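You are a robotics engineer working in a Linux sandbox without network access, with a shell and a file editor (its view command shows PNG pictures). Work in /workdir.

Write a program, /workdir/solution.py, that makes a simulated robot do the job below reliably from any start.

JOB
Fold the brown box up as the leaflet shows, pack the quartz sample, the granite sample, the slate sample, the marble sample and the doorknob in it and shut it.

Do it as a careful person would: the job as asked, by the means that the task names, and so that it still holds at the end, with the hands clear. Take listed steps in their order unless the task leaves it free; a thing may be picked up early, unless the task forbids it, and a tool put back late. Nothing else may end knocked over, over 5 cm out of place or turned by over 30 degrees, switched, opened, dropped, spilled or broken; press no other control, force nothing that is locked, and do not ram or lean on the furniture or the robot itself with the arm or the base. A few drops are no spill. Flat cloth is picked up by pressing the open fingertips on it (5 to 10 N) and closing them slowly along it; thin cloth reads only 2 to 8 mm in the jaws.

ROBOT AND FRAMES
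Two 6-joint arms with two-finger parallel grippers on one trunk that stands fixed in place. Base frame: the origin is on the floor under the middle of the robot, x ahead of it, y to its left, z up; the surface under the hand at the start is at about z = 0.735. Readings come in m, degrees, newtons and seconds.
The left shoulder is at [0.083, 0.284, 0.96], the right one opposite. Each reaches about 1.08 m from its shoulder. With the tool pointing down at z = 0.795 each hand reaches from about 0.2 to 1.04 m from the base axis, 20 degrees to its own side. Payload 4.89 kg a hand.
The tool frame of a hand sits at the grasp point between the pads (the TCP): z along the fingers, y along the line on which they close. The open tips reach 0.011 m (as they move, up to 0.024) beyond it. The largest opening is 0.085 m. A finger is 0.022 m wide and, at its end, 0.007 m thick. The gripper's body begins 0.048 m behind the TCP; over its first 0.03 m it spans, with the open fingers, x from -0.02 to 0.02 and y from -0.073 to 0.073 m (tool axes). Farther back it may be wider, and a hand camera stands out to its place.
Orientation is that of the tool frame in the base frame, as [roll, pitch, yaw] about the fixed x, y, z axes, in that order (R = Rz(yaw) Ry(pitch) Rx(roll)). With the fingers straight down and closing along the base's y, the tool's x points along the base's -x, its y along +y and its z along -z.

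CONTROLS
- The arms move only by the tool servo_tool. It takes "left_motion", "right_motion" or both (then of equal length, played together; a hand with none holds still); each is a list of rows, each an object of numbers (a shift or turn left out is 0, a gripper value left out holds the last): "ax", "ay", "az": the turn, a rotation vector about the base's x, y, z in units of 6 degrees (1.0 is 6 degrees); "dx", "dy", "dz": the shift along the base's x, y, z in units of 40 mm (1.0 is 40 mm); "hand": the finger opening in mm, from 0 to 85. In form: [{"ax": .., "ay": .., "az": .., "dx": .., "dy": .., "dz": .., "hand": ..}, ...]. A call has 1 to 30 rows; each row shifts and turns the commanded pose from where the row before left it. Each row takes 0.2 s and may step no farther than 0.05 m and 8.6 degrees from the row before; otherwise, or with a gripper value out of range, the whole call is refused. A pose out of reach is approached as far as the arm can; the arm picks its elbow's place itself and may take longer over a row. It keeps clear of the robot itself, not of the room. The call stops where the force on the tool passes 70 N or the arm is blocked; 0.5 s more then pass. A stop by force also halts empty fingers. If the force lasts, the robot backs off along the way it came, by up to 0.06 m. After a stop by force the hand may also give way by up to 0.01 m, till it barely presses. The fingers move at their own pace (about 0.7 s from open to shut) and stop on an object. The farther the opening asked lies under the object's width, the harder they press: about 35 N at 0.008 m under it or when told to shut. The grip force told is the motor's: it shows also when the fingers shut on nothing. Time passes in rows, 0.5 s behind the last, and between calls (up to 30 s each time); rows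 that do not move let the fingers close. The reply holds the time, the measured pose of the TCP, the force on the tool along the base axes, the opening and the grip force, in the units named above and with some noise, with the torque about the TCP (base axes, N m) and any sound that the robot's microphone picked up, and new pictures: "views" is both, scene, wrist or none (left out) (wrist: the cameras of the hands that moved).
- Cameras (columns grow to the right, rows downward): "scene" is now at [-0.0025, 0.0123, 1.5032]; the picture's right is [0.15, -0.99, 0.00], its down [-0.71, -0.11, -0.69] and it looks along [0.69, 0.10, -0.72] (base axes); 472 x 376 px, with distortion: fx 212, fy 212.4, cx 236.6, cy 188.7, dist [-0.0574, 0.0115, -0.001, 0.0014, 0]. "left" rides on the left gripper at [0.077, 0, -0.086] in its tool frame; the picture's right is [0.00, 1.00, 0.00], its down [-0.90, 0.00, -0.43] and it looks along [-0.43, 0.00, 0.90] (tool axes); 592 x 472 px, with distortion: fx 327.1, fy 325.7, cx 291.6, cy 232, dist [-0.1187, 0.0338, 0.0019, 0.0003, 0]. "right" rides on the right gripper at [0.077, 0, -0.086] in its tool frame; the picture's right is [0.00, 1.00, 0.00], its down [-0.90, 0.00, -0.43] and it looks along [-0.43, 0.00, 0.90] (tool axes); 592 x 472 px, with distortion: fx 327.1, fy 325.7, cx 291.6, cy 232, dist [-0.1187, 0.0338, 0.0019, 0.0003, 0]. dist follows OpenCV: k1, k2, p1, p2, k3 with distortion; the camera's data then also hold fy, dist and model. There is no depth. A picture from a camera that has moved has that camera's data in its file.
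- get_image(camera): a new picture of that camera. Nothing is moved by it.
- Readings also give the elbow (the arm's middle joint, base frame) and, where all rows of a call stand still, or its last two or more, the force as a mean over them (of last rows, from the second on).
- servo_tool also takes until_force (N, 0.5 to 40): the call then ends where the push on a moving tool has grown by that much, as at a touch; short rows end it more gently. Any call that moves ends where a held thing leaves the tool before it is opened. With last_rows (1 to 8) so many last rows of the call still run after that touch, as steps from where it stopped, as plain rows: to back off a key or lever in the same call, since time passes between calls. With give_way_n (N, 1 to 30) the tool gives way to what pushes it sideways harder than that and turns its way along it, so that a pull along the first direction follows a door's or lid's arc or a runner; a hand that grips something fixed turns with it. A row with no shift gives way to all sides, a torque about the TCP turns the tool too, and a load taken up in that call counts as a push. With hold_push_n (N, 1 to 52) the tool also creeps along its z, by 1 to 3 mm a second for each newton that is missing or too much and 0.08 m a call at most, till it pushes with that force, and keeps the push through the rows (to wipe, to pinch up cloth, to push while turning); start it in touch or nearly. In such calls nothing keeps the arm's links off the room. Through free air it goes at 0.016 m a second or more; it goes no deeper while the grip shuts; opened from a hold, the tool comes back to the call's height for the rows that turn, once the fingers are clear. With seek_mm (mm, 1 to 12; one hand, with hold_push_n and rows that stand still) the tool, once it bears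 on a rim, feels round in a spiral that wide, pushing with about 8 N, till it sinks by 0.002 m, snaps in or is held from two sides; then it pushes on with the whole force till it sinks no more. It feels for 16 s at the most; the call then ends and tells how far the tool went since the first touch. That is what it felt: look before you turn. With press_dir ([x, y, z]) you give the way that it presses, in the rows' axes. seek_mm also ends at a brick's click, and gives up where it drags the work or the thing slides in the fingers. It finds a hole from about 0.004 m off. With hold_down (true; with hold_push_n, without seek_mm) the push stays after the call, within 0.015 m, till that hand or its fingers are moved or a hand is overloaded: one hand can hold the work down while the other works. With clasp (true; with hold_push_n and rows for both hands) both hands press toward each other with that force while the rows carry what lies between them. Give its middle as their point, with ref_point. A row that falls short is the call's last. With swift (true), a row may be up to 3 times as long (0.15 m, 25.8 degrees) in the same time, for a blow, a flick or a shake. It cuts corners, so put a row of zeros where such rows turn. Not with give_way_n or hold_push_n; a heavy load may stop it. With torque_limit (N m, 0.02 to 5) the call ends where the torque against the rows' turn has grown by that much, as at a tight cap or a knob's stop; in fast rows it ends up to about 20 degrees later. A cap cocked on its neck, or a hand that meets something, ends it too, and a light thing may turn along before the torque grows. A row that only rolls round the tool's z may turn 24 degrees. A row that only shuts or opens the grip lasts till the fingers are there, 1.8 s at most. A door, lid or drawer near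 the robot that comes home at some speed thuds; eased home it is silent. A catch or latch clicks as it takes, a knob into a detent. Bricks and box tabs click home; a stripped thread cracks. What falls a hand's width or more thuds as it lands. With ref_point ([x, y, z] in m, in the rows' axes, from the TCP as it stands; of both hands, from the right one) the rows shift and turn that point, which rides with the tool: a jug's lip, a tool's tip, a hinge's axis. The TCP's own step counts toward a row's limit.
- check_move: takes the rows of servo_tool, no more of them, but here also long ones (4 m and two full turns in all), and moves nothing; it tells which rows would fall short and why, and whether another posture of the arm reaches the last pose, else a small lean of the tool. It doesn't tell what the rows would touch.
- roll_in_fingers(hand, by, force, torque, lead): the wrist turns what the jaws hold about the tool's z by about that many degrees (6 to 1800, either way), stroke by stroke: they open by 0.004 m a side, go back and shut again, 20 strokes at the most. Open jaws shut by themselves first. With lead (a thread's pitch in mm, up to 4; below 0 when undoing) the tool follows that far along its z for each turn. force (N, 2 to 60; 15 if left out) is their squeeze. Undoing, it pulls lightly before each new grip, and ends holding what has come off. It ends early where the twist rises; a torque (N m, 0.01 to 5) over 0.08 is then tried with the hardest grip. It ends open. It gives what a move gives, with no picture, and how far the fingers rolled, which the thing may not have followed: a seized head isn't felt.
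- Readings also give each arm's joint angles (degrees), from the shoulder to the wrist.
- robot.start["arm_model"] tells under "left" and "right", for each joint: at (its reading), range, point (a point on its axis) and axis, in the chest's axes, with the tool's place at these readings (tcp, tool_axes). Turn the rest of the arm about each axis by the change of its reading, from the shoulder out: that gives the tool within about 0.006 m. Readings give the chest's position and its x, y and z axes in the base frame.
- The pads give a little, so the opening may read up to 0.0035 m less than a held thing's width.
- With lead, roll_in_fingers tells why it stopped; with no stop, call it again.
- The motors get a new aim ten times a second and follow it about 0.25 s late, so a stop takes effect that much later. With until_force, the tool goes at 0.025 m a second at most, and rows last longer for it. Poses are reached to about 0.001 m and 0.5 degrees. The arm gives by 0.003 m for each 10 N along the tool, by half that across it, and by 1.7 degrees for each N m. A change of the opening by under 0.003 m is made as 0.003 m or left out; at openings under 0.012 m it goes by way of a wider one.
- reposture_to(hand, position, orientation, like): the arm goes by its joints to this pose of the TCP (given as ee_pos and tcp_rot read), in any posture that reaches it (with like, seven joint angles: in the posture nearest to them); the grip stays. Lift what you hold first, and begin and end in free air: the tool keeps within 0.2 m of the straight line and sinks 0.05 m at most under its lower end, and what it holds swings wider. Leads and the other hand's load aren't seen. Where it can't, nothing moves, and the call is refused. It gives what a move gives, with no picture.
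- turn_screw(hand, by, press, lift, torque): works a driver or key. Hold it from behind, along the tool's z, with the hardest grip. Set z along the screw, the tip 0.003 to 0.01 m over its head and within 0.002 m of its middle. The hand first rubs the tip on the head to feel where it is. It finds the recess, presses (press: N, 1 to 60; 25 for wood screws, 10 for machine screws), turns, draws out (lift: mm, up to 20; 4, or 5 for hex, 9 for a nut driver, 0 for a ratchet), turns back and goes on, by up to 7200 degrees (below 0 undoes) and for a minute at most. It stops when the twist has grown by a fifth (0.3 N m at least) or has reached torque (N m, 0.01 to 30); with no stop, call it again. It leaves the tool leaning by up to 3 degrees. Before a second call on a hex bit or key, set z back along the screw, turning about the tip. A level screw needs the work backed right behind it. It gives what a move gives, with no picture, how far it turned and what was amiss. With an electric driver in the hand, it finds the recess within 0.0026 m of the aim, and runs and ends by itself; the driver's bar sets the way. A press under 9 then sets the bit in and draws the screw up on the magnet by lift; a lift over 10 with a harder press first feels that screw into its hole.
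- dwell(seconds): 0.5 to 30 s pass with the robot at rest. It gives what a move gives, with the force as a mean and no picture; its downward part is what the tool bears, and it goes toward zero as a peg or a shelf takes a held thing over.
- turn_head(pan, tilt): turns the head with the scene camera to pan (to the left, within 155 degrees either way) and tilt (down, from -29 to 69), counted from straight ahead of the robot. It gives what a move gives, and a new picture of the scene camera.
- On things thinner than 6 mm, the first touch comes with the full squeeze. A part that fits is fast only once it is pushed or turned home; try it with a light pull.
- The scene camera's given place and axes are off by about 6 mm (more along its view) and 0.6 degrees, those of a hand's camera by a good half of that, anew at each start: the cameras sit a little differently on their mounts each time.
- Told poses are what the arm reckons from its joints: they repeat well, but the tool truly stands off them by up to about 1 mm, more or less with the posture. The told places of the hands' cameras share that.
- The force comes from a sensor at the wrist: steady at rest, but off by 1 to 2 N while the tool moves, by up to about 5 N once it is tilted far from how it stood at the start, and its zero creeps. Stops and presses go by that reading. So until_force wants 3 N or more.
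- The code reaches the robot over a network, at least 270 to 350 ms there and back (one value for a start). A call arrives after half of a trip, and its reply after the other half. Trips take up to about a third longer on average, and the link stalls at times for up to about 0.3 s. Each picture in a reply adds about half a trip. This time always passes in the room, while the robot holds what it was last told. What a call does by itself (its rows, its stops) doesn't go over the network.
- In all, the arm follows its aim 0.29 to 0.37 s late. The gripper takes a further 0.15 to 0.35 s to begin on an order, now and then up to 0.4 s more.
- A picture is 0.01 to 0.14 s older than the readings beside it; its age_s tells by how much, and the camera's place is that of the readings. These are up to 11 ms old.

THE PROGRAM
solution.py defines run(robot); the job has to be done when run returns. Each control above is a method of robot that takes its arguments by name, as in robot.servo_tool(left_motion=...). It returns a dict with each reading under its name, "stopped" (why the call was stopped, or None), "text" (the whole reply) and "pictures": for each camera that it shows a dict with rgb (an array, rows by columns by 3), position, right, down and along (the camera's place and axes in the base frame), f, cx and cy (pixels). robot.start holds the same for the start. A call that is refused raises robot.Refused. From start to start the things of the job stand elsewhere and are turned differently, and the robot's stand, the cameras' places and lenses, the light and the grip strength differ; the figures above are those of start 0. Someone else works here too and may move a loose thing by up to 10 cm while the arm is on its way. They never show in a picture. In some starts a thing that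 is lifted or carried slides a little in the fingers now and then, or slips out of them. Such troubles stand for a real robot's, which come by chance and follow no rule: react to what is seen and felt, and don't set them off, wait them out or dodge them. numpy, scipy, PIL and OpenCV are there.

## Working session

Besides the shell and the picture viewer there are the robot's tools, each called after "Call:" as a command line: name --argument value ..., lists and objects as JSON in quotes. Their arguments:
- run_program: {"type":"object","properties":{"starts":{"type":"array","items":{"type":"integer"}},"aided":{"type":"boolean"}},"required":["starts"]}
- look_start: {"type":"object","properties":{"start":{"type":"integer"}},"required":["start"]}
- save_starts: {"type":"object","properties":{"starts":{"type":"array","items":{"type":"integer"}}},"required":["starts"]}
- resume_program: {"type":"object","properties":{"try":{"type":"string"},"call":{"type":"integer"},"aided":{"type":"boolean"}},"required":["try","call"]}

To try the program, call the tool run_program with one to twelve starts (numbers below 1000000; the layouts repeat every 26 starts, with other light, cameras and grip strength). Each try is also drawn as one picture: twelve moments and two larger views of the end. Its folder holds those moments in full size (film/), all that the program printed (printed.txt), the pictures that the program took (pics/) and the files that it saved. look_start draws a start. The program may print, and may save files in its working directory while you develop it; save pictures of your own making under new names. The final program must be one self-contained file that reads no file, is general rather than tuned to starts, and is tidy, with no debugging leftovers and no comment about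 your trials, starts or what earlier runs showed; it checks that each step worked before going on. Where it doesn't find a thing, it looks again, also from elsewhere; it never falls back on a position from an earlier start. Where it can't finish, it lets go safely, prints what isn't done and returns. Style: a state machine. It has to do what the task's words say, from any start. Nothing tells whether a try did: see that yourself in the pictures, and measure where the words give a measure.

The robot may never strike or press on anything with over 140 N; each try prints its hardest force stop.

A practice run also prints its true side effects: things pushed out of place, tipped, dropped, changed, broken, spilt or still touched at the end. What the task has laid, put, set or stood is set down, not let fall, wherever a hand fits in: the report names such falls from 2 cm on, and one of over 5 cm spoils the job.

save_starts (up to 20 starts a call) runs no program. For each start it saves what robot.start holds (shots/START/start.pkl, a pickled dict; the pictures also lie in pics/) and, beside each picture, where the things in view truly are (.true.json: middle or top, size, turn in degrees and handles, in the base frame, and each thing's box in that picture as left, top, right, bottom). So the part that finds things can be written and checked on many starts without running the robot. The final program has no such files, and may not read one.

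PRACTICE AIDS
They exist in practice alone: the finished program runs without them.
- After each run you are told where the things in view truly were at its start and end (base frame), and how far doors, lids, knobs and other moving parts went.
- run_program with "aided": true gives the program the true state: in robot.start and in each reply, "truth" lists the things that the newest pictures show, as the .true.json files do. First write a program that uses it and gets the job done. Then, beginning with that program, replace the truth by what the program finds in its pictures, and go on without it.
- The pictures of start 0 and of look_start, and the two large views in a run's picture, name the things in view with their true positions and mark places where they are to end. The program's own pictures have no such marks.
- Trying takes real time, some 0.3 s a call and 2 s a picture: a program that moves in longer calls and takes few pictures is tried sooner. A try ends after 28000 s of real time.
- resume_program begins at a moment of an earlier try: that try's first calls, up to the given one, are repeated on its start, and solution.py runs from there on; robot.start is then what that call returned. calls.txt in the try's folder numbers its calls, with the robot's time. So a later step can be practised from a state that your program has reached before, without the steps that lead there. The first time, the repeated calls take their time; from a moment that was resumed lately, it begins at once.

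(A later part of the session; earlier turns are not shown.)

```bash
cd /workdir; cat dev/src/c_vision.py
```

```text
# ------------------------------------------------------------------ seeing lines

SLANTS = np.arange(0, 180, 15)
BROWN, BLUE = -0.22, -0.73      # limits of a colour's warmth, counted from that of card and wood


def tints(rgb, floor):
    """Log brightness, redness and yellowness."""
    red, green, blue = np.moveaxis(np.log(rgb + floor), -1, 0)
    return np.dstack([green, red - green, green - blue])


def bell(slant, length, width):
    """A filter that smooths along a line of this slant, and each tap's distance from that line."""
    row, column = np.mgrid[-10:11, -10:11]
    along, across = column * cos(slant) + row * sin(slant), row * cos(slant) - column * sin(slant)
    weights = np.exp(-((along / length) ** 2 + (across / width) ** 2) / 2)
    return weights / weights.sum(), across


def beside(image, slant, distance):
    return [np.roll(image, (round(way * cos(slant)), round(-way * sin(slant))), (0, 1)) for way in (-distance, distance)]


def sharp_steps(image, slant):
    """The height of the colour step across a line of this slant; soft slopes, such as shadows, count little."""
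    weights = np.multiply(*bell(slant, 3.5, 1))
    steps = np.linalg.norm(cv2.filter2D(image, -1, weights / weights[weights > 0].sum()), axis=-1)
    return np.maximum(steps - np.minimum(*beside(steps, slant, 3.4)), 0)


def dashed_lines(image, slant):
    """How strongly a narrow line of this slant is dashed, as the cut edge of corrugated card is."""
    ripple = np.abs(cv2.filter2D(image, -1, bell(slant, 0.8, 0.8)[0] - bell(slant, 3, 0.8)[0]))
    ripple = cv2.filter2D(ripple, -1, bell(slant, 5, 0.9)[0])
    return np.maximum(ripple - np.maximum(*beside(ripple, slant, 4.5)), 0)


def clear_of_gripper(shape, opening):
    """The part of a hand camera's picture that its own fingers do not hide."""
    mask, inner = np.pad(np.ones(np.subtract(shape, 2), np.uint8), 1), 1.3 * opening
    top = 264 + inner / 7
    finger = np.array([(inner - 9, top), (inner + 42, top), (inner + 70, 330), (305, 430 - 0.7 * inner), (305, 480),
                       (-5, 480), (-5, 415), (inner - 32, 415), (inner - 20, 300)])
    for side in (-1, 1):
        cv2.fillPoly(mask, [(finger * (side, 1) + (shape[1] / 2 - 2, 0)).astype(np.int32)], 0)
    return mask > 0


class View:
    """A hand camera's picture. Its mount is the camera's error: a shift and a turn in its own axes."""

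    def __init__(self, hand, picture, opening, mount):
        self.hand = hand
        self.told = 1000 * np.array(picture['position']), np.transpose([picture[k] for k in ('right', 'down', 'along')])
        self.focus, self.centre = vec(picture['f'], picture['fy']), vec(picture['cx'], picture['cy'])
        self.distortion = picture['dist']
        self.remount(mount)
        rgb = picture['rgb']
        self.clear = clear_of_gripper(rgb.shape[:2], opening)
        self.colour = tints(cv2.GaussianBlur(rgb, (0, 0), 2), 4)
        self.colour -= np.median(self.colour[self.clear & (self.colour[..., 1:].sum(-1) > 0.3)], axis=0)
        self.warmth, self.greenness = self.colour[..., 2] + self.colour[..., 1], self.colour[..., 2] - self.colour[..., 1]
        brown = self.clear & ndimage.binary_erosion(self.warmth > BROWN, iterations=3)
        weighted = tints(rgb, 15) * np.float32([1, 3, 2])
        steps = np.array([sharp_steps(weighted, slant) for slant in SLANTS])
        faint = 0.025 + 1.5 * np.percentile(steps[:, brown], 80)
        self.outlines = Cue(self, steps, 2 * faint, self.clear)
        self.card_outlines = Cue(self, steps, faint, brown)
        self.dashes = Cue(self, np.array([dashed_lines(weighted[..., 0], slant) for slant in SLANTS]), 0.015, brown)

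    def remount(self, mount):
        position, axes = self.told
        self.position = position + axes @ mount[:3]
        self.axes = axes @ Rotation.from_rotvec(mount[3:], degrees=True).as_matrix()

    def project(self, points):
        local = (points - self.position) @ self.axes
        depth = np.maximum(local[..., 2], 20)
        x, y = local[..., 0] / depth, local[..., 1] / depth
        k1, k2, p1, p2, k3 = self.distortion
        square = x * x + y * y
        gain = 1 + square * (k1 + square * (k2 + square * k3)) + 2 * (p1 * y + p2 * x)
        return np.stack([x * gain + p2 * square, y * gain + p1 * square], axis=-1) * self.focus + self.centre

    def cells(self, pixels):
        rows, columns = self.clear.shape
        return (np.clip(pixels[..., 1] + 0.5, 0, rows - 1).astype(int),
                np.clip(pixels[..., 0] + 0.5, 0, columns - 1).astype(int))

    def at(self, image, points):
        """What a map of the picture holds at these points."""
        return image[self.cells(self.project(points))]


class Cue:
    """How strongly a view shows one kind of line at each slant and pixel. A model's edge is a pair of near points."""

    def __init__(self, view, strength, faint, mask):
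        self.view, self.strength, self.faint, self.spread = view, strength, faint, {}
        self.mask = ndimage.binary_erosion(mask, iterations=2)

    def lines(self, edges):
        """The pixel, direction and slant number of each edge."""
        ends = self.view.project(edges)
        direction = ends[..., 1, :] - ends[..., 0, :]
        slant = np.rint(np.arctan2(direction[..., 1], direction[..., 0]) / np.pi * len(SLANTS)).astype(int)
        return ends[..., 0, :] + direction / 2, direction, slant % len(SLANTS)

    def shares(self, edges):
        """Edges that fall on one another in the picture share one vote."""
        pixels = self.lines(edges)[0]
        return 1 / np.maximum(KDTree(pixels).query_ball_point(pixels, 5, return_length=True), 1)

    def clarity(self, strength):
        return strength / (strength + self.faint)

    def support(self, edges, slack=1):
        """From -0.5 to 0.5: whether the picture shows each edge within slack pixels; 0 where it cannot tell."""
        if slack not in self.spread:
            kernel = np.ones((2 * slack + 1,) * 2, np.uint8)
            self.spread[slack] = np.array([self.clarity(cv2.dilate(layer, kernel)) - 0.5
                                           for layer in self.strength]) * self.mask
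        pixels, _, slant = self.lines(edges)
        return self.spread[slack][(slant, *self.view.cells(pixels))]

    def nearest(self, edges, reach):
        """For each edge: the pixel of the line that the picture shows nearby, its normal and its weight."""
        pixels, direction, slant = self.lines(edges)
        normal = direction[:, ::-1] * (-1, 1) / (np.linalg.norm(direction, axis=1, keepdims=True) + 1e-6)
        offsets = np.arange(-reach - 1, reach + 1.1, 0.5)
        probes = pixels[:, None] + offsets[:, None] * normal[:, None]
        profile = ndimage.map_coordinates(
            self.strength, [slant[:, None] + 0 * offsets, probes[..., 1], probes[..., 0]], order=1)
        before, here, after = profile[:, :-4], profile[:, 2:-2], profile[:, 4:]
        merit = self.clarity(here) * (here > before) * (here >= after) * np.exp(-(offsets[2:-2] / reach) ** 2)
        best = np.arange(len(edges)), merit.argmax(axis=1)
        bend = np.minimum(before[best] - 2 * here[best] + after[best], -1e-6)
        offset = offsets[2:-2][best[1]] + np.clip((before[best] - after[best]) / (2 * bend), -0.5, 0.5)
        weight = self.clarity(here[best]) ** 2 * (merit[best] > 0) * self.mask[self.view.cells(pixels)]
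        return pixels + offset[:, None] * normal, normal, weight * self.shares(edges)


def grid(*ranges):
    return np.stack(np.meshgrid(*ranges, indexing='ij'), axis=-1).reshape(-1, len(ranges))


def around(reach, step):
    return np.arange(-np.ceil(reach / step), np.ceil(reach / step) + 1) * step


def edges_along(corners, spacing):
    """Edges spread over the sides of a polygon."""
    edges = []
    for start, end in zip(np.array(corners, float), np.roll(corners, -1, axis=0)):
        length = np.linalg.norm(end - start)
        count = round(length / spacing)
        edges += [start + (end - start) * ((k + 0.5) / count + vec(-1, 1) / length)[:, None] for k in range(count)]
    return np.array(edges)


def laid_at(points, frames):
    """The points of a shape in the base frame, for each of many frames."""
    frames = np.reshape(frames, (-1,) + (1,) * (points.ndim - 1) + (3,))
    c, s, (u, v, z) = cos(frames[..., 2]), sin(frames[..., 2]), np.moveaxis(points, -1, 0)
    return np.stack([frames[..., 0] + c * u - s * v, frames[..., 1] + s * u + c * v, TABLE_Z + z + 0 * c], axis=-1)


def laid(shape, frame):
    """A shape is a list of cues, each with the edges that it should show."""
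    return [(cue, frame.to_base(edges)) for cue, edges in shape]


def votes(shape, slack=1):
    return np.concatenate([cue.support(edges, slack) * cue.shares(edges) for cue, edges in shape])


def fit_of(shape):
    """The mean support of those edges that can be judged, lessened if they are few."""
    judged = sum((cue.support(edges) != 0) @ cue.shares(edges) for cue, edges in shape)
    return votes(shape).sum() / max(judged, 20)


def search(shape, guess, reach, swing, step):
    """The frame within reach and swing of a guess at which a shape is best borne out, from coarse to fine."""
    view, outline = shape[0][0].view, shape[0][1]
    pivot = outline.mean(axis=(0, 1)) * (1, 1, 0)
    middle, radius = guess.to_base(pivot), np.sqrt(2 * np.mean((outline - pivot)[..., :2] ** 2))
    steps, scale = vec(step, step, np.degrees(step / radius)), view.focus[0] / np.linalg.norm(view.position - middle)
    frames = vec(*middle[:2], guess.yaw) + grid(around(reach, step), around(reach, step), around(swing, steps[2]))
    parts = [(cue, edges - pivot, cue.shares(guess.to_base(edges))) for cue, edges in shape]
    while True:
        skip, slack = 1 + len(outline) * len(frames) // 3000000, round(0.55 * steps[0] * scale)
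        scores = [sum(cue.support(laid_at(edges[::skip], some), slack) @ shares[::skip] for cue, edges, shares in parts)
                  for some in np.array_split(frames, 1 + len(frames) // 1000)]
        frames = frames[np.argsort(-np.concatenate(scores))[:30]]
        if steps[0] < 1:
            x, y, yaw = frames[0]
            return Frame(*(vec(x, y, 0) - turned(Z, yaw) @ pivot)[:2], yaw)
        steps /= 2
        frames = np.unique((frames[:, None] + grid(*[(-1, 0, 1)] * 3) * steps).reshape(-1, 3).round(4), axis=0)


def adjust(shape_for, guess, expected, leeway):
    """Least squares: the numbers for which shape_for(numbers), in the base frame, lies on the pictures' lines."""
    def pixels(numbers):
        return np.concatenate([cue.lines(edges)[0] for cue, edges in shape_for(numbers)])

    numbers, stiffness = np.array(guess, float), np.asarray(leeway, float) ** -2
    for reach in (3, 3, 2, 2, 2):
        found = [cue.nearest(edges, reach) for cue, edges in shape_for(numbers)]
        targets, normals, weights = map(np.concatenate, zip(*found))
        here = pixels(numbers)
        misses = np.sum((targets - here) * normals, axis=1)
        slopes = np.array([np.sum((pixels(numbers + 0.1 * unit) - here) * normals, axis=1) / 0.1
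                           for unit in np.eye(len(numbers))])
        weighted = slopes * weights / (1 + (2.5 * misses / reach) ** 2)
        numbers += np.linalg.solve(weighted @ slopes.T + np.diag(stiffness),
                                   weighted @ misses + stiffness * (expected - numbers))
    return numbers


# ------------------------------------------------------------------ seeing the box

SLOTS = [[(s * u, v) for u, v in ((23.5, -78), (60, -78), (60, -73.5), (23.5, -73.5))] for s in (-1, 1)]
NUMBER = {name: number for number, name in enumerate(PANELS)}


def lineage(name):
    return [name] + lineage(PANELS[name].parent) if name else []


class BoxModel:
    """The edges of both faces of each panel and the dashed middle of its cut edges, and which of them can be seen."""

    CORNER, FINENESS = vec(-130, -190), 3

    def __init__(self):
        self.pattern = np.full((520 * self.FINENESS, 260 * self.FINENESS), -1, np.int8)
        outlines = [(NUMBER[name], panel.outline) for name, panel in PANELS.items()]
        for number, outline in outlines + [(-1, slot) for slot in SLOTS]:
            cv2.fillPoly(self.pattern, [np.rint((outline - self.CORNER) * self.FINENESS).astype(np.int32)], number)
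        parts = [(number, edges_along([(u, v, z) for u, v in outline], 6))
                 for number, outline in outlines + [(NUMBER['base'], slot) for slot in SLOTS] for z in (0, 1.5, CARD)]
        flat = np.concatenate([edges for _, edges in parts])
        owner = np.concatenate([[number] * len(edges) for number, edges in parts])
        middle, along = flat.mean(axis=1), (flat[:, 1] - flat[:, 0]) / 2
        neighbours = np.array([self.panel_at(middle + side * np.cross(along, Z)) for side in (-1, 1)])
        crease = np.where(neighbours.min(axis=0) >= 0, neighbours.max(axis=0), -1)
        inner_corner, dashed = (crease >= 0) & (middle[:, 2] == CARD), middle[:, 2] == 1.5
        flat[inner_corner] += np.array([vec(*panel.out, 0) for panel in PANELS.values()])[owner[inner_corner], None] * 1.6
        keep = np.where(dashed, (crease < 0) & (np.abs(along[:, 1]) > 0.7), ~inner_corner | (crease == owner))
        self.flat, self.owner, self.crease, self.dashed = flat[keep], owner[keep], crease[keep], dashed[keep]

    def panel_at(self, points):
        cells = np.clip(np.rint((points[..., :2] - self.CORNER) * self.FINENESS), 0,
                        np.subtract(self.pattern.shape[::-1], 1)).astype(int)
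        return self.pattern[cells[..., 1], cells[..., 0]]

    def posed(self, angles):
        """Each panel's turn and shift, and all edges in the box frame."""
        turns, shifts = map(np.array, zip(*[placing(name, angles) for name in PANELS]))
        return turns, shifts, self.flat @ turns[self.owner].transpose(0, 2, 1) + shifts[self.owner, None]

    def in_sight(self, view, panels, frame, angles):
        """For each cue, the numbers of those edges of the panels that it should show."""
        turns, shifts, edges = self.posed(angles)
        folded = np.array([abs(angles[name]) > 25 for name in PANELS] + [True])
        chosen = np.flatnonzero(np.isin(self.owner, [NUMBER[name] for name in panels]) & folded[self.crease])
        starts = (edges[chosen].mean(axis=1) - shifts[:, None]) @ turns
        rays = (frame.from_base(view.position) - shifts[:, None]) @ turns - starts
        rays /= np.linalg.norm(rays, axis=-1, keepdims=True)
        hidden = self.dashed[chosen] & (np.abs(rays[self.owner[chosen], np.arange(len(chosen)), 2]) > 0.75)
        for face in (0, CARD):
            way = (face - starts[..., 2]) / (rays[..., 2] + 1e-9)
            met = self.panel_at(starts + way[..., None] * rays) == np.arange(len(PANELS))[:, None]
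            hidden |= np.any(met & (way > 0.5), axis=0)
        chosen = chosen[~hidden]
        return [(view.card_outlines, chosen[~self.dashed[chosen]]), (view.dashes, chosen[self.dashed[chosen]])]

    def shape(self, sight, angles):
        edges = self.posed(angles)[2]
        return [(cue, edges[chosen]) for cue, chosen in sight if len(chosen)]


# ------------------------------------------------------------------ seeing the things

BOARD = 8.0
SURE_FIT, LIKELY_FIT, LEAST_FIT = 0.15, 0.1, 0.05
Solid = namedtuple('Solid', 'width height top')
SAMPLE = Solid(36, 20, ((28, -18), (28, 18), (-28, 18), (-28, -18)))
KNOB = Solid(32, 21, tuple((15.5 * cos(angle), 15.5 * sin(angle)) for angle in range(0, 360, 15)))
Thing = namedtuple('Thing', 'solid frame floor fit look')

# What is to be packed: each thing's shape, and the brightness and greenness that tell it from the others.
THINGS = {'quartz sample': (SAMPLE, (0.7, 0)), 'granite sample': (SAMPLE, (-0.7, 0)),
          'slate sample': (SAMPLE, (0.1, 0)), 'marble sample': (SAMPLE, (0.2, 0.25)), 'doorknob': (KNOB, (0, 0.4))}


def tinted_like(view, solid, points):
    """Whether the picture has the colour of brass, or of stone, at these points."""
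    warmth, clear = view.at(view.warmth, points), view.at(view.clear, points)
    if solid is KNOB:
        return clear & (warmth > BROWN) & (view.at(view.greenness, points) > 0.24)
    return clear & (warmth < BROWN) & (warmth > BLUE - 0.08)


def fit_solid(view, solid, spot):
    """The thing that lies about this spot, on the blue board or on something brown."""
    rim, swing = edges_along([(u, v, 0) for u, v in solid.top], 4), 90 * (solid is SAMPLE)
    frame = search([(view.outlines, rim + (BOARD / 2 + solid.height) * Z)], Frame(*spot, 0), 8, swing, 4)
    outward, sight = np.cross(rim[:, 1] - rim[:, 0], Z) / 2, frame.from_base(view.position) - rim[:, 0]
    facing = np.sum(outward * sight, axis=1) / sight[:, 2]
    ground = np.median(view.at(view.warmth, frame.to_base(rim[:, 0] + 5 * outward + BOARD / 2 * Z)[facing > -0.2]))
    floor = BOARD if ground < BROWN - 0.2 else CARD / 2
    top = rim + (floor + solid.height) * Z
    shape = [(view.outlines, np.r_[top, rim[facing > 0.3] + floor * Z])]
    frame = search(shape, frame, 4, 0, 2)
    frame = Frame(*adjust(lambda numbers: laid(shape, Frame(*numbers)), frame, frame, (3, 3, 3)))
    support, side = view.outlines.support(frame.to_base(top)), np.rint(np.arctan2(*outward.T[:2]) / np.pi * 2) % 4
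    face = frame.to_base(np.concatenate([top[:, 0] * (share, share, 1) for share in (0.3, 0.6, 0.85)]))
    fit = (support.mean() + min(support[side == k].mean() for k in range(4))) / 2
    fit -= max(0, 0.7 - tinted_like(view, solid, face).mean())
    if floor == BOARD:
        fit -= 2 * max(0, 0.1 + ground - np.median(view.at(view.warmth, face)))
    look = np.percentile(view.at(view.colour[..., 0], face), 10), np.median(view.at(view.greenness, face))
    return Thing(solid, frame, floor, fit, vec(*look))


def distinct(found):
    """The surest things first, and of those that overlap only the surest."""
    kept = []
    for thing in sorted(found, key=lambda thing: -thing.fit):
        if all(np.hypot(*np.subtract(thing.frame, other.frame)[:2]) > 32 for other in kept):
            kept.append(thing)
    return kept


def find_solids(view, spots, least_fit):
    """All samples and knobs that lie about any of these spots."""
    found = []
    for solid in (SAMPLE, KNOB):
        tops = np.c_[spots, np.full(len(spots), TABLE_Z + solid.height + BOARD / 2)]
        tinted = tinted_like(view, solid, tops[:, None] + grid((-6, 0, 6), (-6, 0, 6), (0,))).mean(axis=1)
        found += [fit_solid(view, solid, spot) for spot in spots[tinted > 0.8]]
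    return distinct(thing for thing in found if thing.fit > least_fit)


def named(found, names):
    """Gives the surest of the things found the names that suit their shapes and looks best."""
    things = {}
    for solid in (SAMPLE, KNOB):
        alike = [name for name in names if THINGS[name][0] is solid]
        best = [thing for thing in found if thing.solid is solid][:len(alike)]
        costs = [[np.sum(((thing.look - THINGS[name][1]) * (1, 3)) ** 2) for name in alike] for thing in best]
        pairs = optimize.linear_sum_assignment(np.reshape(costs, (len(best), len(alike))))
        things.update({alike[column]: best[row] for row, column in zip(*pairs)})
    return things


class Eyes:
    """What is known of the cameras' mounts, the table's edge, the box's place and its panels' angles."""

    MOUNT_LEEWAY = (3, 3, 5, 0.35, 0.35, 0.35)
    GOOD_FIT = 0.15
    TABLE_THICKNESS = 27.0

    def __init__(self):
        self.box = BoxModel()
        self.edge, self.frame, self.fit, self.angles = None, None, 0, dict.fromkeys(PANELS, 0.0)
        self.mounts = {hand: np.zeros(6) for hand in HANDS}

    def shape(self, view, panels, frame, angles):
        return self.box.shape(self.box.in_sight(view, panels, frame, angles), angles)

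    def scan(self, view, name, panels, frame, angles):
        """The angle of a panel at which the box's edges are best borne out."""
        def score(angle, slack):
            shape = self.shape(view, panels, frame, {**angles, name: angle})
            return votes(laid(shape, frame), slack).sum() - abs(angle - angles[name]) / 80

        step = min(4, 150 / reach_of(name))
        rough = sorted(np.arange(-70 if 'ear' in name else 0, 135, step), key=lambda angle: -score(angle, 2))[:5]
        fine = np.unique(np.add.outer(rough, around(step / 2, step / 4)).round(3))
        return max(fine, key=lambda angle: score(angle, 0))

    def measure(self, view, names, panels, frame, reach, swing, step):
        """Searches for the box, then for the named panels' angles; returns how well all that fits, too."""
        def placed_without(unknown):
            return [panel for panel in panels if not set(lineage(panel)) & set(unknown)]

        def shape_for(numbers):
            return laid(self.box.shape(sight, {**angles, **dict(zip(names, numbers[3:]))}), Frame(*numbers[:3]))

        angles = dict(self.angles)
        frame = search(self.shape(view, placed_without(names), frame, angles), frame, reach, swing, step)
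        for done, name in enumerate(names, 1):
            angles[name] = self.scan(view, name, placed_without(names[done:]), frame, angles)
        sight = self.box.in_sight(view, panels, frame, angles)
        guess = vec(*frame, *[angles[name] for name in names])
        numbers = adjust(shape_for, guess, guess, [3, 3, 1] + [3] * len(names))
        return fit_of(shape_for(numbers)), Frame(*numbers[:3]), dict(zip(names, numbers[3:]))

    def track(self, view, names=(), panels=PANELS):
        """Finds the box near where it was or, failing that, farther off, and measures the named panels' angles."""
        for reach, swing, step in ((9, 3, 3), (120, 45, 8)):
            self.fit, frame, angles = self.measure(view, names, panels, self.frame, reach, swing, step)
            if self.fit > self.GOOD_FIT:
                self.frame = frame
                self.angles.update(angles)
                return True
        return False

    def find_blank(self, view):
        """Finds the flat box anywhere on the robot's left."""
        guess = self.frame or Frame(760, 190, 0)
        return self.calibrate([view], search(self.shape(view, PANELS, guess, self.angles), guess, 220, 50, 10))

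    def calibrate(self, views, frame):
        """Fits the box's place and the cameras' mounts to views of the box, which lies about at frame."""
        def shape_for(numbers):
            for view in views:
                view.remount(numbers[3:].reshape(2, 6)[HANDS.index(view.hand)])
            return laid(sum(shapes, []), Frame(*numbers[:3]))

        def pixels(shape):
            return np.concatenate([cue.lines(edges)[0] for cue, edges in shape]).ravel()

        def misses(numbers):
            return np.r_[(pixels(shape_for(numbers)) - seen) / 10, (numbers - expected) / leeway]

        def best_match(view, shape):
            """The shape's pixels where it matches best, with the camera a little nearer or farther."""
            matches = []
            for depth in around(10, 5):
                view.remount(vec(0, 0, depth, 0, 0, 0))
                placed = laid(shape, search(shape, frame, 16, 3, 4))
                matches.append((votes(placed).sum(), pixels(placed)))
            return max(matches, key=lambda match: match[0])[1]

        shapes = [self.shape(view, PANELS, frame, self.angles) for view in views]
        seen = np.concatenate([best_match(view, shape) for view, shape in zip(views, shapes)])
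        expected, leeway = vec(*frame, *np.zeros(12)), vec(10, 10, 3, *self.MOUNT_LEEWAY * 2)
        numbers = optimize.least_squares(misses, expected, x_scale=leeway, max_nfev=5).x
        for _ in range(2):
            numbers = adjust(shape_for, numbers, expected, leeway)
        self.fit = min(fit_of([part]) for part in shape_for(numbers) if part[0] is part[0].view.card_outlines)
        if self.fit > self.GOOD_FIT:
            self.frame, self.mounts = Frame(*numbers[:3]), dict(zip(HANDS, numbers[3:].reshape(2, 6)))
        return self.fit > self.GOOD_FIT

    def find_edge(self, view):
        """Finds the x of the table's near edge: a long line beyond which the picture is redder."""
        camera = view.position
        xs = self.edge + around(35, 1.0) if self.edge else camera[0] + np.arange(-80.0, 300)
        points = grid(xs, camera[1] + around(330, 4), (TABLE_Z,)).reshape(len(xs), -1, 3)
        on_box = ndimage.binary_dilation(self.box.panel_at(self.frame.from_base(points)) >= 0, np.ones((9, 5)))
        bare = view.at(view.clear & (view.warmth > BROWN - 0.3), points) & ~on_box
        bare = ndimage.binary_erosion(bare, np.ones((17, 1)))
        redness = ndimage.uniform_filter1d(view.at(view.colour[..., 1], points), 8, axis=0)
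        step = np.clip(np.roll(redness, -6, axis=0) - np.roll(redness, 6, axis=0), -0.05, 0.08) / 0.08
        line = view.outlines.support(points[:, :, None] + np.outer((-1, 1), Y), 0) + 0.5
        merit = np.prod([(part * bare).sum(axis=1) / np.maximum(bare.sum(axis=1), 25) for part in (step, line)], axis=0)
        if merit.max() > 0.12:
            seen = xs[merit.argmax()]
            self.edge = seen + max(0, seen - camera[0]) * self.TABLE_THICKNESS / (camera[2] - TABLE_Z)
        return merit.max() > 0.12

    def cloth_on_blank(self, view):
        """If blue cloth reaches the flat box's far edge: a spot (u, v) on the cloth, just off that edge."""
        points = grid(np.arange(40, 200, 2), np.arange(0, 330, 2), (CARD,)).reshape(80, -1, 3)
        blue = ndimage.binary_opening(view.at(view.clear & (view.warmth < BLUE), self.frame.to_base(points)))
        off_card = 2 * ndimage.distance_transform_edt(self.box.panel_at(points) < 0)
        patches, count = ndimage.label(blue & (off_card < 5))
        sizes = np.bincount(patches.ravel(), minlength=2)[1:]
        if sizes.max() < 6:
            return None
        middle = points[patches == 1 + sizes.argmax()].mean(axis=0)
        inside = np.minimum(2 * ndimage.distance_transform_edt(blue), 12)
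        merit = inside - np.abs(off_card - 16) - np.linalg.norm(points - middle, axis=-1) / 4
        return points.reshape(-1, 3)[merit.argmax(), :2]

    def things(self, view):
        """The samples and knobs that the view shows outside the box."""
        spots = grid(self.edge + np.arange(6, 350, 12), view.position[1] + around(250, 12))
        outside = np.abs(self.frame.from_base(np.c_[spots, np.zeros(len(spots))])[:, :2]).max(axis=1) > 72
        return find_solids(view, spots[outside], LIKELY_FIT)

    def contents(self, view):
        return find_solids(view, self.frame.to_base(grid(around(60, 12), around(60, 12), (0,)))[:, :2], SURE_FIT)

    def closer(self, view, thing):
        """The thing as a close view shows it, or None if it is no longer there."""
        found = find_solids(view, thing.frame[:2] + grid(around(20, 10), around(20, 10)), LEAST_FIT)
        return next((near for near in found if near.solid is thing.solid
                     and np.hypot(*np.subtract(near.frame, thing.frame)[:2]) < 25), None)
```

```bash
cd /workdir; cat dev/src/d_moves.py
```

```text
# ------------------------------------------------------------------ ways to bend card

def astride(crease, lean):
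    """Tool axes with the jaws across a crease and the wrist leaning outward, and the side of the outer finger."""
    side = np.sign(crease.out @ (X + Y))
    return leaning(right=-side * lean, yaw=-90 if abs(crease.out @ X) > 0.5 else 0), side


def peel(hands, crease, length, lift=38, push=13):
    """Starts a panel that lies flat on the table: a left fingertip presses on its cut edge and carries it up."""
    axes, side = astride(crease, 7)

    def pose(angle, radius, z):
        return finger_at(crease.back(angle, radius) + z * Z, axes, 40, side)

    hands.go('left', pose(0, length + 7, 70), pose(0, length + 7, 5), rest=3)
    unloaded = hands.force('left')
    z, radius = -0.7, length - 4
    hands.go('left', pose(0, length + 6, z), step=3.5, rest=3)
    z += np.clip(0.3 * ((hands.force('left') - unloaded)[2] - 1.5), -0.5, 2)
    for _ in range(3):
        hands.go('left', pose(0, radius, z), step=3.5, rest=3)
        missing = push - (hands.force('left') - unloaded) @ crease.out
        if missing < 2:
            break
        radius -= min(4, GIVE * missing)
    hands.go('left', *[pose(angle, radius, z) for angle in np.linspace(0, lift, 7)[1:]], step=5, rest=2)
    carried = (hands.force('left') - unloaded) @ crease.out > 4
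    hands.go('left', pose(0, length + 7, length * sin(lift)), step=15)
    return carried


def bend_over(hands, crease, length, start, top, seconds, lean, bite=10, opening=24, pinch=0):
    """The left hand's outer finger takes a panel by its edge and bends it over."""
    axes, side = astride(crease, lean)

    def pose(angle, clear=0):
        if angle < 90 - lean:
            point = crease.back(angle, length + clear - np.interp(angle, [20, 50], [pinch, 0])) + bite * axes[:, 2]
        else:
            point = crease.back(angle, length - bite)
        return finger_at(point, axes, opening, side)

    outside = pose(start, clear=9 + pinch)
    hands.go('left', at_height(outside, max(hands.pose('left').tip[2], 30)), rest=3)
    hands.go('left', outside, step=20)
    hands.go('left', *map(pose, np.linspace(start, top, 17)), step=10, rest=2)
    hands.wait(seconds)
    away = finger_at(crease.point + length * crease.out + (length + 25) * Z, axes, opening, side)
    hands.go('left', *map(pose, np.linspace(top, min(top - 65, 70), 6)), away, step=20)


def bend_near_side(hands, start, top, seconds):
    """The shut right hand comes up under the side that overhangs the table and bends it over."""
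    crease = crease_of('near side').moved(-40 * Y)

    def pose(angle):
        axes = leaning(back=np.interp(angle, [90, 160], [48, 20]), yaw=np.interp(angle, [60, 140], [20, 0]))
        return Pose(crease.back(angle, 36) + FINGER_HALF_WIDTH * axes[:, 0], axes)

    hands.go('right', shifted(pose(start), u=-22, z=90), shifted(pose(start), u=-22))
    hands.go('right', *map(pose, np.linspace(start, top, 17)), step=12, rest=2)
    hands.wait(seconds)
    hands.go('right', *map(pose, np.linspace(top, 75, 5)[1:]), shifted(pose(75), u=-10, z=50), step=20)


def pushing(crease, angle, radius, axes, length, span):
    """The pose at which the shut fingers just touch a panel's outer face; span is its extent in z or v."""
    direction, normal = crease.direction(angle), crease.normal(angle)
    along = np.abs(np.cross(crease.out, crease.up))
    hull = SHUT_FINGERS @ axes.T
    outward, sideways = radius + hull @ direction, hull @ along
    behind = (outward > 0) & (outward < length) & (sideways > span[0]) & (sideways < span[1])
    return Pose(crease.back(angle, radius) - (hull @ normal)[behind].max() * normal, axes)


def sweep(hands, hand, pose, start, top, leave, seconds=0, step=12):
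    """Comes down outside a standing panel, pushes it round to top and leaves upward from the angle leave."""
    hands.go(hand, at_height(pose(start), 85), at_height(pose(start), 60))
    if not hands.go(hand, pose(start), touch=8):
        raise Setback('the fingers came down on something')
    hands.go(hand, *map(pose, np.linspace(start, top, int((top - start) / 13) + 2)[1:]), step=step, rest=3)
    hands.wait(seconds)
    back = np.linspace(top, leave, int((top - leave) / 22) + 2)[1:]
    hands.go(hand, *map(pose, back), at_height(pose(leave), 85), step=20)


def bend_ear(hands, name, start, top, seconds=0):
    """Folds an ear in from its standing side."""
    hand, axes, radius = ('right', leaning(30, 15), 38) if 'front' in name else ('left', leaning(-30), 34)
    crease = crease_of(name, {PANELS[name].parent: 90}).moved(24 * Z)
    sweep(hands, hand, lambda angle: pushing(crease, angle, radius, axes, 57, (-21, 22)), start, top, 60, seconds)


def nudge_side(hands, name, top):
    """Pushes a standing side to the angle top: inward from outside or, for less than 90, outward from inside."""
    crease = crease_of(name).moved(-50 * Y)
    if top < 90:
        crease, top = crease._replace(out=-crease.out), 180 - top
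    sweep(hands, 'right', lambda angle: pushing(crease, angle, 36, leaning(30, 15), 48, (-40, 40)),
          65, top, 70, step=6)


LIFT_SPOT = vec(-60, -166.6, 0)


def raise_front_wall(hands, top):
    """The shut right hand lifts the front wall by a spot of the inner wall that overhangs the table."""
    crease, axes = crease_of('front wall').moved(LIFT_SPOT[0] * X), leaning(back=50)
    radius = (LIFT_SPOT - crease.point) @ crease.out

    def pose(angle):
        point = crease.back(angle, radius) - FINGER_HALF_THICKNESS * sin(max(angle, 0)) * crease.normal(angle)
        return Pose(point + FINGER_HALF_WIDTH * axes[:, 0], axes)

    hands.go('right', shifted(pose(-11), u=-35, z=100), shifted(pose(-11), u=-35))
    hands.go('right', *map(pose, np.linspace(-11, top, 12)), step=16, rest=2)
    out = shifted(pose(0.4 * top), u=-35)
    hands.go('right', *map(pose, np.linspace(top, 0.4 * top, 5)[1:]), out, shifted(out, z=50), step=20)


ROLL_U = -15.0
WALL_V = -78.3              # the middle of the doubled front wall


def roll_front_wall(hands):
    """One right finger stands the front wall up, the other rolls the inner wall down, then both pinch them.

    Returns the thickness of what was pinched.
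    """
    def behind(wall, top, lean):
        crease = crease_of('wall top', {'front wall': wall}).moved(ROLL_U * X)
        clear = max(0, FINGER_HALF_THICKNESS * sin(wall + top + lean))
        return finger_at(crease.back(top, 33) - clear * crease.normal(top), leaning(lean), 46, 1)

    def astride_wall(lean, z, opening):
        return finger_at(vec(ROLL_U, -83.1, z), leaning(lean), opening, -1)

    start = behind(30, 8, 28)
    hands.go('right', shifted(start, v=-25, z=80), shifted(start, v=-25), behind(36, 10, 30))
    hands.go('right', behind(55, 12, 40), behind(72, 18, 50), behind(85, 28, 55), astride_wall(55, 36, 46), step=12)
    for lean, z, opening in ((45, 30, 46), (35, 25, 46), (22, 22, 46), (10, 22, 36), (0, 5, 36), (0, 5, 24)):
        hands.go('right', astride_wall(lean, z, opening), step=5, turn=4, rest=2)
        if hands.force('right')[2] > 25:
            break
    else:
        hands.go('right', Pose(vec(ROLL_U, WALL_V + 1, 5), DOWN), step=2, rest=6)
    pinched = hands.opening('right')
    hands.go('right', hands.pose('right')._replace(opening=30), rest=5)
    hands.rise('right', 70)
    return pinched


def press_front_wall(hands, u, depth):
    """Presses on the wall's top to send its tabs home."""
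    above = Pose(vec(u, WALL_V, 62), DOWN)
    hands.go('right', at_height(above, 70), above, rest=3)
    hands.go('right', at_height(above, WALL_TOP - depth), step=3, rest=3)
    hands.rise('right', 75)


def under_lid(wall, lid, u, radius):
    """The shut left hand behind the lid's end, for these angles of back wall and lid."""
    lean, bite = 50, 15
    axes, crease = leaning(-lean), crease_of('lid', {'back wall': wall}).moved(u * X)
    edge = crease.back(lid, radius)
    tip = edge + bite * (axes[:, 2] if wall + lid < 90 - lean else -crease.direction(lid))
    return Pose(tip + FINGER_HALF_THICKNESS * np.clip((180 - wall - lid - lean) / 15, -1, 1) * axes[:, 1], axes)


def raise_back_wall(hands, top):
    """Swings back wall and lid up by the wing that overhangs the table, and lets them sink back."""
    def pose(wall):
        return under_lid(wall, 0, -92, 141.7)

    hands.go('left', shifted(pose(-2), v=30, z=90), shifted(pose(-2), v=25))
    hands.go('left', *map(pose, np.linspace(-2, top, 13)), step=18, rest=2)
    hands.go('left', *map(pose, (80, 65, 50, 35, 25)), shifted(pose(25), v=70), step=30)


def over_corner(lid, radius=56, back=0):
    """The open left hand with one finger behind the back wall and the other on the lid."""
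    opening = 70
    point = crease_of('lid', {'back wall': 90}).back(lid, radius)
    axes = leaning(-np.degrees(np.arccos((83.1 - point[1]) / opening)))
    return finger_at(point - back * axes[:, 2], axes, opening, -1)


def swing_lid_over(hands, wall):
    """Stands the back wall up and creases the lid, so that both stay leaning over the box."""
    start = max(8, wall - 19)
    low = under_lid(start, 0, 0, 153.1)
    hands.go('left', shifted(low, v=40, z=90), shifted(low, v=30))
    hands.go('left', *[under_lid(angle, 0, 0, 153.1) for angle in np.linspace(start, 90, 9)],
             *[under_lid(90, angle, 0, 153.1) for angle in (10, 20, 30, 40, 50, 60, 68)], step=18, rest=2)
    hands.go('left', *[under_lid(90, angle, 0, 153.1) for angle in (55, 40, 25, 10)], over_corner(40, back=90),
             step=25)


def tuck_lid(hands):
    """The left hand brings the lid down while the right one pushes its flap in past the front wall."""
    def at_flap(v, z):
        return Pose(vec(0, v, z) - FINGER_HALF_THICKNESS * leaning(15)[:, 1], leaning(15))

    hands.move(left=[over_corner(40, back=90)], right=[at_flap(-150, 120)])
    hands.move(left=[over_corner(40, back=30), over_corner(40), over_corner(53), over_corner(66)],
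               right=[at_flap(-135, 110), at_flap(-125, 85), at_flap(-125, 85), at_flap(-110, 80)], step=10, rest=2)
    hands.go('right', at_flap(-88, 79), at_flap(-75, 69), at_flap(-60, 62), step=5, rest=2)
    hands.move(left=[over_corner(74)], right=[at_flap(-61, 58)], step=4, turn=2, rest=2)
    hands.move(left=[over_corner(80, 58)], right=[at_flap(-66, 57)], step=4, turn=2, rest=2)
    hands.go('right', at_flap(-95, 62), at_flap(-110, 100), step=10)
    hands.go('left', over_corner(91, 62), step=4, turn=2, rest=2)
    hands.go('left', over_corner(91, 62, back=80), step=10)


def press_lid(hands):
    above = Pose(vec(0, -55, 100), leaning(20))
    hands.go('right', above, at_height(above, 62))
    hands.go('right', at_height(above, WALL_TOP - 1), step=3, rest=2)
    hands.go('right', above, step=10)
```

```bash
cd /workdir; sed -n 1,300p dev/src/e_job.py
```

```text
# ------------------------------------------------------------------ the job

SIDES = ('near side', 'far side')
FRONT_EARS = ('near front ear', 'far front ear')
BACK_EARS = ('near back ear', 'far back ear')
WINGS = ('near wing', 'far wing')
LID = ('lid', 'flap') + WINGS
SET_SHARE = 0.55            # the share of a bend that the card keeps
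EAR_BENT_BACK = -28         # bending a side over bends its ears back against the end walls
OVERHANG_X = 46.0           # the base's middle lies this far from the table's edge while the box is folded
PLACES = dict(zip(THINGS, ((-33, -37), (33, -37), (-33, 15), (33, 15), (0, 55))))
LOWEST_V = -19              # with a full grip the hand gets no nearer to the front wall

OVER_BLANK = Pose(vec(18, 60, 250), leaning(back=1))
OVER_FRONT = Pose(vec(15, -100, 185), leaning(12))
OVER_BACK = Pose(vec(15, 125, 185), leaning(-12))
OVER_LID = Pose(vec(10, 285, 185), leaning(-15))
OVER_TRAY = Pose(vec(15, -30, 185), leaning(8))
LEFT_ASIDE = Pose(vec(0, 370, 150), DOWN)


class Job:
    """The state machine. A state attempts one step, looks at what came of it and returns the next state's name."""

    STEPS = {
        'survey': 'find the box and the things to pack',
        'free_blank': 'stroke the cloth off the flat box',
        'place_blank': 'slide the flat box to the edge of the table',
        'calibrate': 'measure the flat box closely',
        'fold_far_side': 'fold the far side up',
        'fold_near_side': 'fold the near side up',
        'fold_front_ears': 'fold the front ears in',
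        'square_sides': 'square the sides',
        'raise_front': 'raise the front wall',
        'roll_front': 'roll the inner wall in',
        'lock_front': 'lock the inner wall',
        'shift_box': 'slide the box over to the things',
        'fold_back_ears': 'fold the back ears in',
        'raise_back': 'raise the back wall',
        'hold_lid': 'lay the lid back',
        'fold_wings': 'fold the wings in',
        'fold_flap': 'fold the flap in',
        'free_lid': 'let go of the lid',
        'pack': 'pack the samples and the doorknob',
        'swing_lid': 'swing the lid over',
        'shut_lid': 'shut the lid',
        'slide_back': 'slide the box back from the edge',
    }
    MOST_VISITS = {'place_blank': 10, 'fold_front_ears': 7, 'fold_back_ears': 7, 'fold_wings': 7, 'pack': 18}

    def __init__(self, robot):
        self.hands, self.eyes = Hands(robot), Eyes()
        self.angles = self.eyes.angles
        self.troubles = (Setback, robot.Refused)
        self.state, self.visits = 'survey', Counter()
        self.holder = self.cloth = self.goal_y = None
        self.things, self.bent_to = {}, {}

    def run(self):
        try:
            while self.state != 'done':
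                self.visits[self.state] += 1
                if self.visits[self.state] > self.MOST_VISITS.get(self.state, 5):
                    raise Setback('it does not come right')
                self.state = getattr(self, self.state)()
            print('The box is folded, packed and shut.')
        except self.troubles as trouble:
            self.give_up(trouble)

    @contextmanager
    def attempt(self):
        """Moves that may go wrong: the hands then back off, and the state goes on to look."""
        try:
            yield
        except self.troubles as trouble:
            print(f'Trouble while trying to {self.STEPS[self.state]}: {trouble}')
            self.back_off()

    def back_off(self):
        """Lifts each hand that is not holding the work down clear of it."""
        for hand in HANDS:
            if hand != self.holder:
                try:
                    if self.hands.grips(hand):
                        self.release(hand)
                    self.hands.rise(hand, 110)
                except self.troubles as trouble:
                    print(f'Could not lift the {hand} hand: {trouble}')

    def release(self, hand):
        """Sets down what the hand grips, right where it is, and opens."""
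        self.hands.go(hand, at_height(self.hands.pose(hand), 3), step=3, touch=4)
        self.hands.grip(hand, min(85, round(self.hands.opening(hand)) + 10))

    def give_up(self, trouble):
        self.holder = None
        self.back_off()
        steps = list(self.STEPS)
        print(f'Could not {self.STEPS[self.state]}: {trouble}.')
        print('Not done: ' + '; '.join(self.STEPS[step] for step in steps[steps.index(self.state):]) + '.')

    # ---- looking, holding and sliding

    def view(self, hand, pose=None):
        if pose:
            with self.attempt():
                self.hands.settle(hand, pose)
        return View(hand, self.hands.picture(hand), self.hands.opening(hand), self.eyes.mounts[hand])

    def over_table(self, x, y, height, lean):
        """The open hand over a spot that is given in the base frame."""
        frame = self.hands.frame
        return Pose(frame.from_base(vec(x, y, TABLE_Z + height)), frame.axes.T @ leaning(back=lean), 85)

    def look(self, hand, pose, *names, panels=PANELS):
        """Measures the box's place and the named panels' angles, from elsewhere if need be."""
        for shift in ((0, 0, 0), (0, 0, 70), (-30, 50 if hand == 'left' else -50, 40)):
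            view = self.view(hand, shifted(pose, *shift))
            if self.eyes.track(view, names, panels):
                self.hands.frame = self.eyes.frame
                return view
        raise Setback('the box is not to be seen')

    def bears(self, hand):
        return self.holder == hand and self.hands.force(hand)[2] > 15

    def hold(self, hand, pose, height=95):
        if not self.bears(hand):
            self.let_go()
            self.hands.go(hand, at_height(pose, height), pose)
            self.hands.hold_down(hand)
            self.holder = hand

    def hold_base(self):
        self.hold('left', Pose(vec(10, 40, 8), leaning(-35)))

    def let_go(self, height=75):
        if self.holder:
            hand, self.holder = self.holder, None
            self.hands.rise(hand, height)

    @property
    def goal(self):
        return Frame(self.eyes.edge + OVERHANG_X, self.goal_y, 0)

    def is_placed(self, slack=1.0):
        """Whether the box lies square to the table's edge and overhangs it by as much as it should."""
        return np.all(np.abs(np.subtract(self.eyes.frame, self.goal)) < slack * vec(7, 15, 2.5))

    def drag_box(self, right_v, goal):
        """Both hands press on the box and slide it to the goal; the fingertips lag, so they go a little past."""
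        hands = self.hands
        left, right = Pose(vec(10, 205, 7), leaning(-8, 8)), Pose(vec(10, right_v, 7), leaning(20, 18))
        self.let_go(90)
        hands.move(left=[at_height(left, 90), left], right=[at_height(right, 90), right])
        hands.drag(Frame(*(goal + np.subtract(goal, hands.frame) * (0.1, 0.1, 0))), left=left, right=right)
        self.eyes.frame = hands.frame = goal
        hands.rise('left', 75)
        hands.rise('right', 75)

    def next_bend(self, name, first, wanted, most):
        """How far to bend a panel: as far as first, and on later tries by what it has fallen short."""
        if name in self.bent_to and self.angles[name] > 0.7 * wanted:
            first = self.bent_to[name] + max(0, wanted - self.angles[name]) / SET_SHARE
        self.bent_to[name] = min(first, most)
        return self.bent_to[name]

    def fold_off_table(self, name, crease, top, seconds, lean, bite):
        """Bends a panel over with the left hand, peeling it off the table first if it still lies there."""
        length, rest = reach_of(name), self.angles[name]
        if rest < 15 and not any(peel(self.hands, crease, length, push=push) for push in (15, 19)):
            raise Setback(f'the {name} slips off the fingertip')
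        start = max(np.degrees(np.arcsin((bite + 4) / length)), min(rest - 15, 60))
        bend_over(self.hands, crease, length, start, top, seconds, lean, bite)
        self.angles[name] = SET_SHARE * top

    # ---- getting ready

    def survey(self):
        """Finds the flat box, the table's edge and the things."""
        for spot in (None, (700, 220), (620, 120), (800, 300)):
            view = self.view('left', spot and self.over_table(*spot, 330, lean=3))
            if self.eyes.find_blank(view) and self.eyes.find_edge(view):
                break
        else:
            raise Setback('no flat box is to be seen on a table')
        self.hands.frame = self.eyes.frame
        self.find_things(list(THINGS), self.eyes.frame.y - 290)
        self.goal_y = max(thing.frame.y for thing in self.things.values()) + 250
        return 'place_blank'

    def find_things(self, names, y):
        """Looks over the table about this y, from one place after another, until the named things are sure."""
        found = []
        for dx, dy, height, lean in ((0, 0, 250, 8), (-20, 60, 210, 4), (60, -40, 200, 14), (0, 110, 250, 8),
                                     (0, -110, 250, 8), (-70, 0, 250, 0)):
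            view = self.view('right', self.over_table(self.eyes.edge + 130 + dx, y + dy, height, lean))
            found = distinct(found + self.eyes.things(view))
            self.things = named(found, names)
            if sum(thing.fit > SURE_FIT for thing in self.things.values()) == len(names):
                return
        if not self.things:
            raise Setback('nothing is to be seen of the ' + ', the '.join(names))

    def place_blank(self):
        """Drags the flat box square to the table's edge, so that its near panels can be reached from below."""
        hands, eyes = self.hands, self.eyes
        hands.go('right', self.over_table(eyes.edge + 60, self.goal_y - 330, 200, lean=8))
        view = self.view('left', OVER_BLANK)
        if not eyes.find_blank(view):
            return 'survey'
        eyes.find_edge(view)
        hands.frame, self.cloth = eyes.frame, eyes.cloth_on_blank(view)
        if self.cloth is not None:
            return 'free_blank'
        if self.is_placed():
            return 'calibrate'
        with self.attempt():
            self.drag_box(-105, self.goal)
        return 'place_blank'

    def free_blank(self):
        """The right hand holds the flat box while the left one strokes the cloth off it; then the box backs off."""
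        hands = self.hands
        stroke = Pose(vec(*self.cloth, 90), leaning(back=28, yaw=-15))
        with self.attempt():
            hands.go('left', stroke)
            self.hold('right', Pose(vec(-20, -15, 9), leaning(back=35, yaw=45), 80))
            hands.go('left', at_height(stroke, 5), touch=4)
            hands.drag(Frame(*hands.frame.to_base(45 * X)[:2], hands.frame.yaw), 18, left=hands.pose('left'))
            hands.rise('left', 110)
            hands.frame = self.eyes.frame
            self.drag_box(-105, Frame(*hands.frame.to_base(-35 * X)[:2], hands.frame.yaw))
        return 'place_blank'

    def calibrate(self):
        """Views of the flat box with each hand turned two ways tell how the cameras sit and where the box is."""
        views = [self.view('left', OVER_BLANK), self.view('left', Pose(vec(0, 70, 220), leaning(yaw=-90)))]
        self.hands.go('left', Pose(vec(90, 200, 170), leaning(yaw=-90), 40))
        views += [self.view('right', Pose(vec(0, -70, 220), leaning(back=5, yaw=90))),
                  self.view('right', Pose(vec(5, -60, 205), leaning(14, 6)))]
        if not self.eyes.calibrate(views, self.eyes.frame):
            return 'place_blank'
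        self.eyes.find_edge(views[0])
        self.hands.frame = self.eyes.frame
        return 'fold_far_side'

    # ---- folding, in the leaflet's order

    def fold_far_side(self):
        with self.attempt():
            self.hold('right', Pose(vec(-18, -30, 8), leaning(40)))
            top = self.next_bend('far side', 165, 88, 174)
            self.fold_off_table('far side', crease_of('far side').moved(30 * Y), top, 8, lean=10, bite=12)
            self.angles.update({'far front ear': EAR_BENT_BACK, 'far back ear': EAR_BENT_BACK})
        self.look('left', Pose(vec(30, 90, 185), leaning(yaw=-90), 24), 'far side')
        return 'fold_near_side' if self.angles['far side'] > 83 else 'fold_far_side'

    def fold_near_side(self):
        with self.attempt():
            if not self.is_placed(4):
                self.drag_box(0, self.goal)
            else:
                if self.holder == 'right':
                    self.let_go()
                self.hands.go('right', Pose(vec(-130, -90, 110), leaning(back=40, yaw=20)))
                self.hold_base()
                top = self.next_bend('near side', 164, 88, 174)
                bend_near_side(self.hands, min(self.angles['near side'] - 22, 60), top, 8)
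                self.angles.update({'near side': 89, 'near front ear': EAR_BENT_BACK, 'near back ear': EAR_BENT_BACK})
        self.look('right', OVER_FRONT, *SIDES, *FRONT_EARS)
        return 'fold_front_ears' if self.angles['near side'] > 83 else 'fold_near_side'

    def fold_ear(self, name, first, wanted):
        start = min(self.angles[name] - 17, 55 if self.angles[name] > 50 else EAR_BENT_BACK - 17)
        top = self.next_bend(name, first, wanted, 175)
        bend_ear(self.hands, name, start, top, 3 * (top == 175))
        self.angles[name] = wanted

    def fold_front_ears(self):
        """Folds one ear for each visit. A side that leans inward would drive its ear into the base."""
        with self.attempt():
            self.hold_base()
            ear = next(name for name in FRONT_EARS if self.angles[name] < 74)
            if self.angles[PANELS[ear].parent] > 91.5:
                nudge_side(self.hands, PANELS[ear].parent, 72)
            self.fold_ear(ear, 160, 83)
        self.look('right', OVER_FRONT, *SIDES, *FRONT_EARS)
        return 'square_sides' if min(self.angles[name] for name in FRONT_EARS) >= 74 else 'fold_front_ears'

    def square_sides(self):
        """Folding the ears pulls the sides outward, and then the ears stand too high for the wall top."""
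        tries = self.visits['square_sides']
        with self.attempt():
            self.hold_base()
            for name in reversed(SIDES):
                if self.angles[name] < 88:
                    nudge_side(self.hands, name, 90 + 7 * tries)
        self.look('right', OVER_FRONT, *SIDES, *FRONT_EARS)
```

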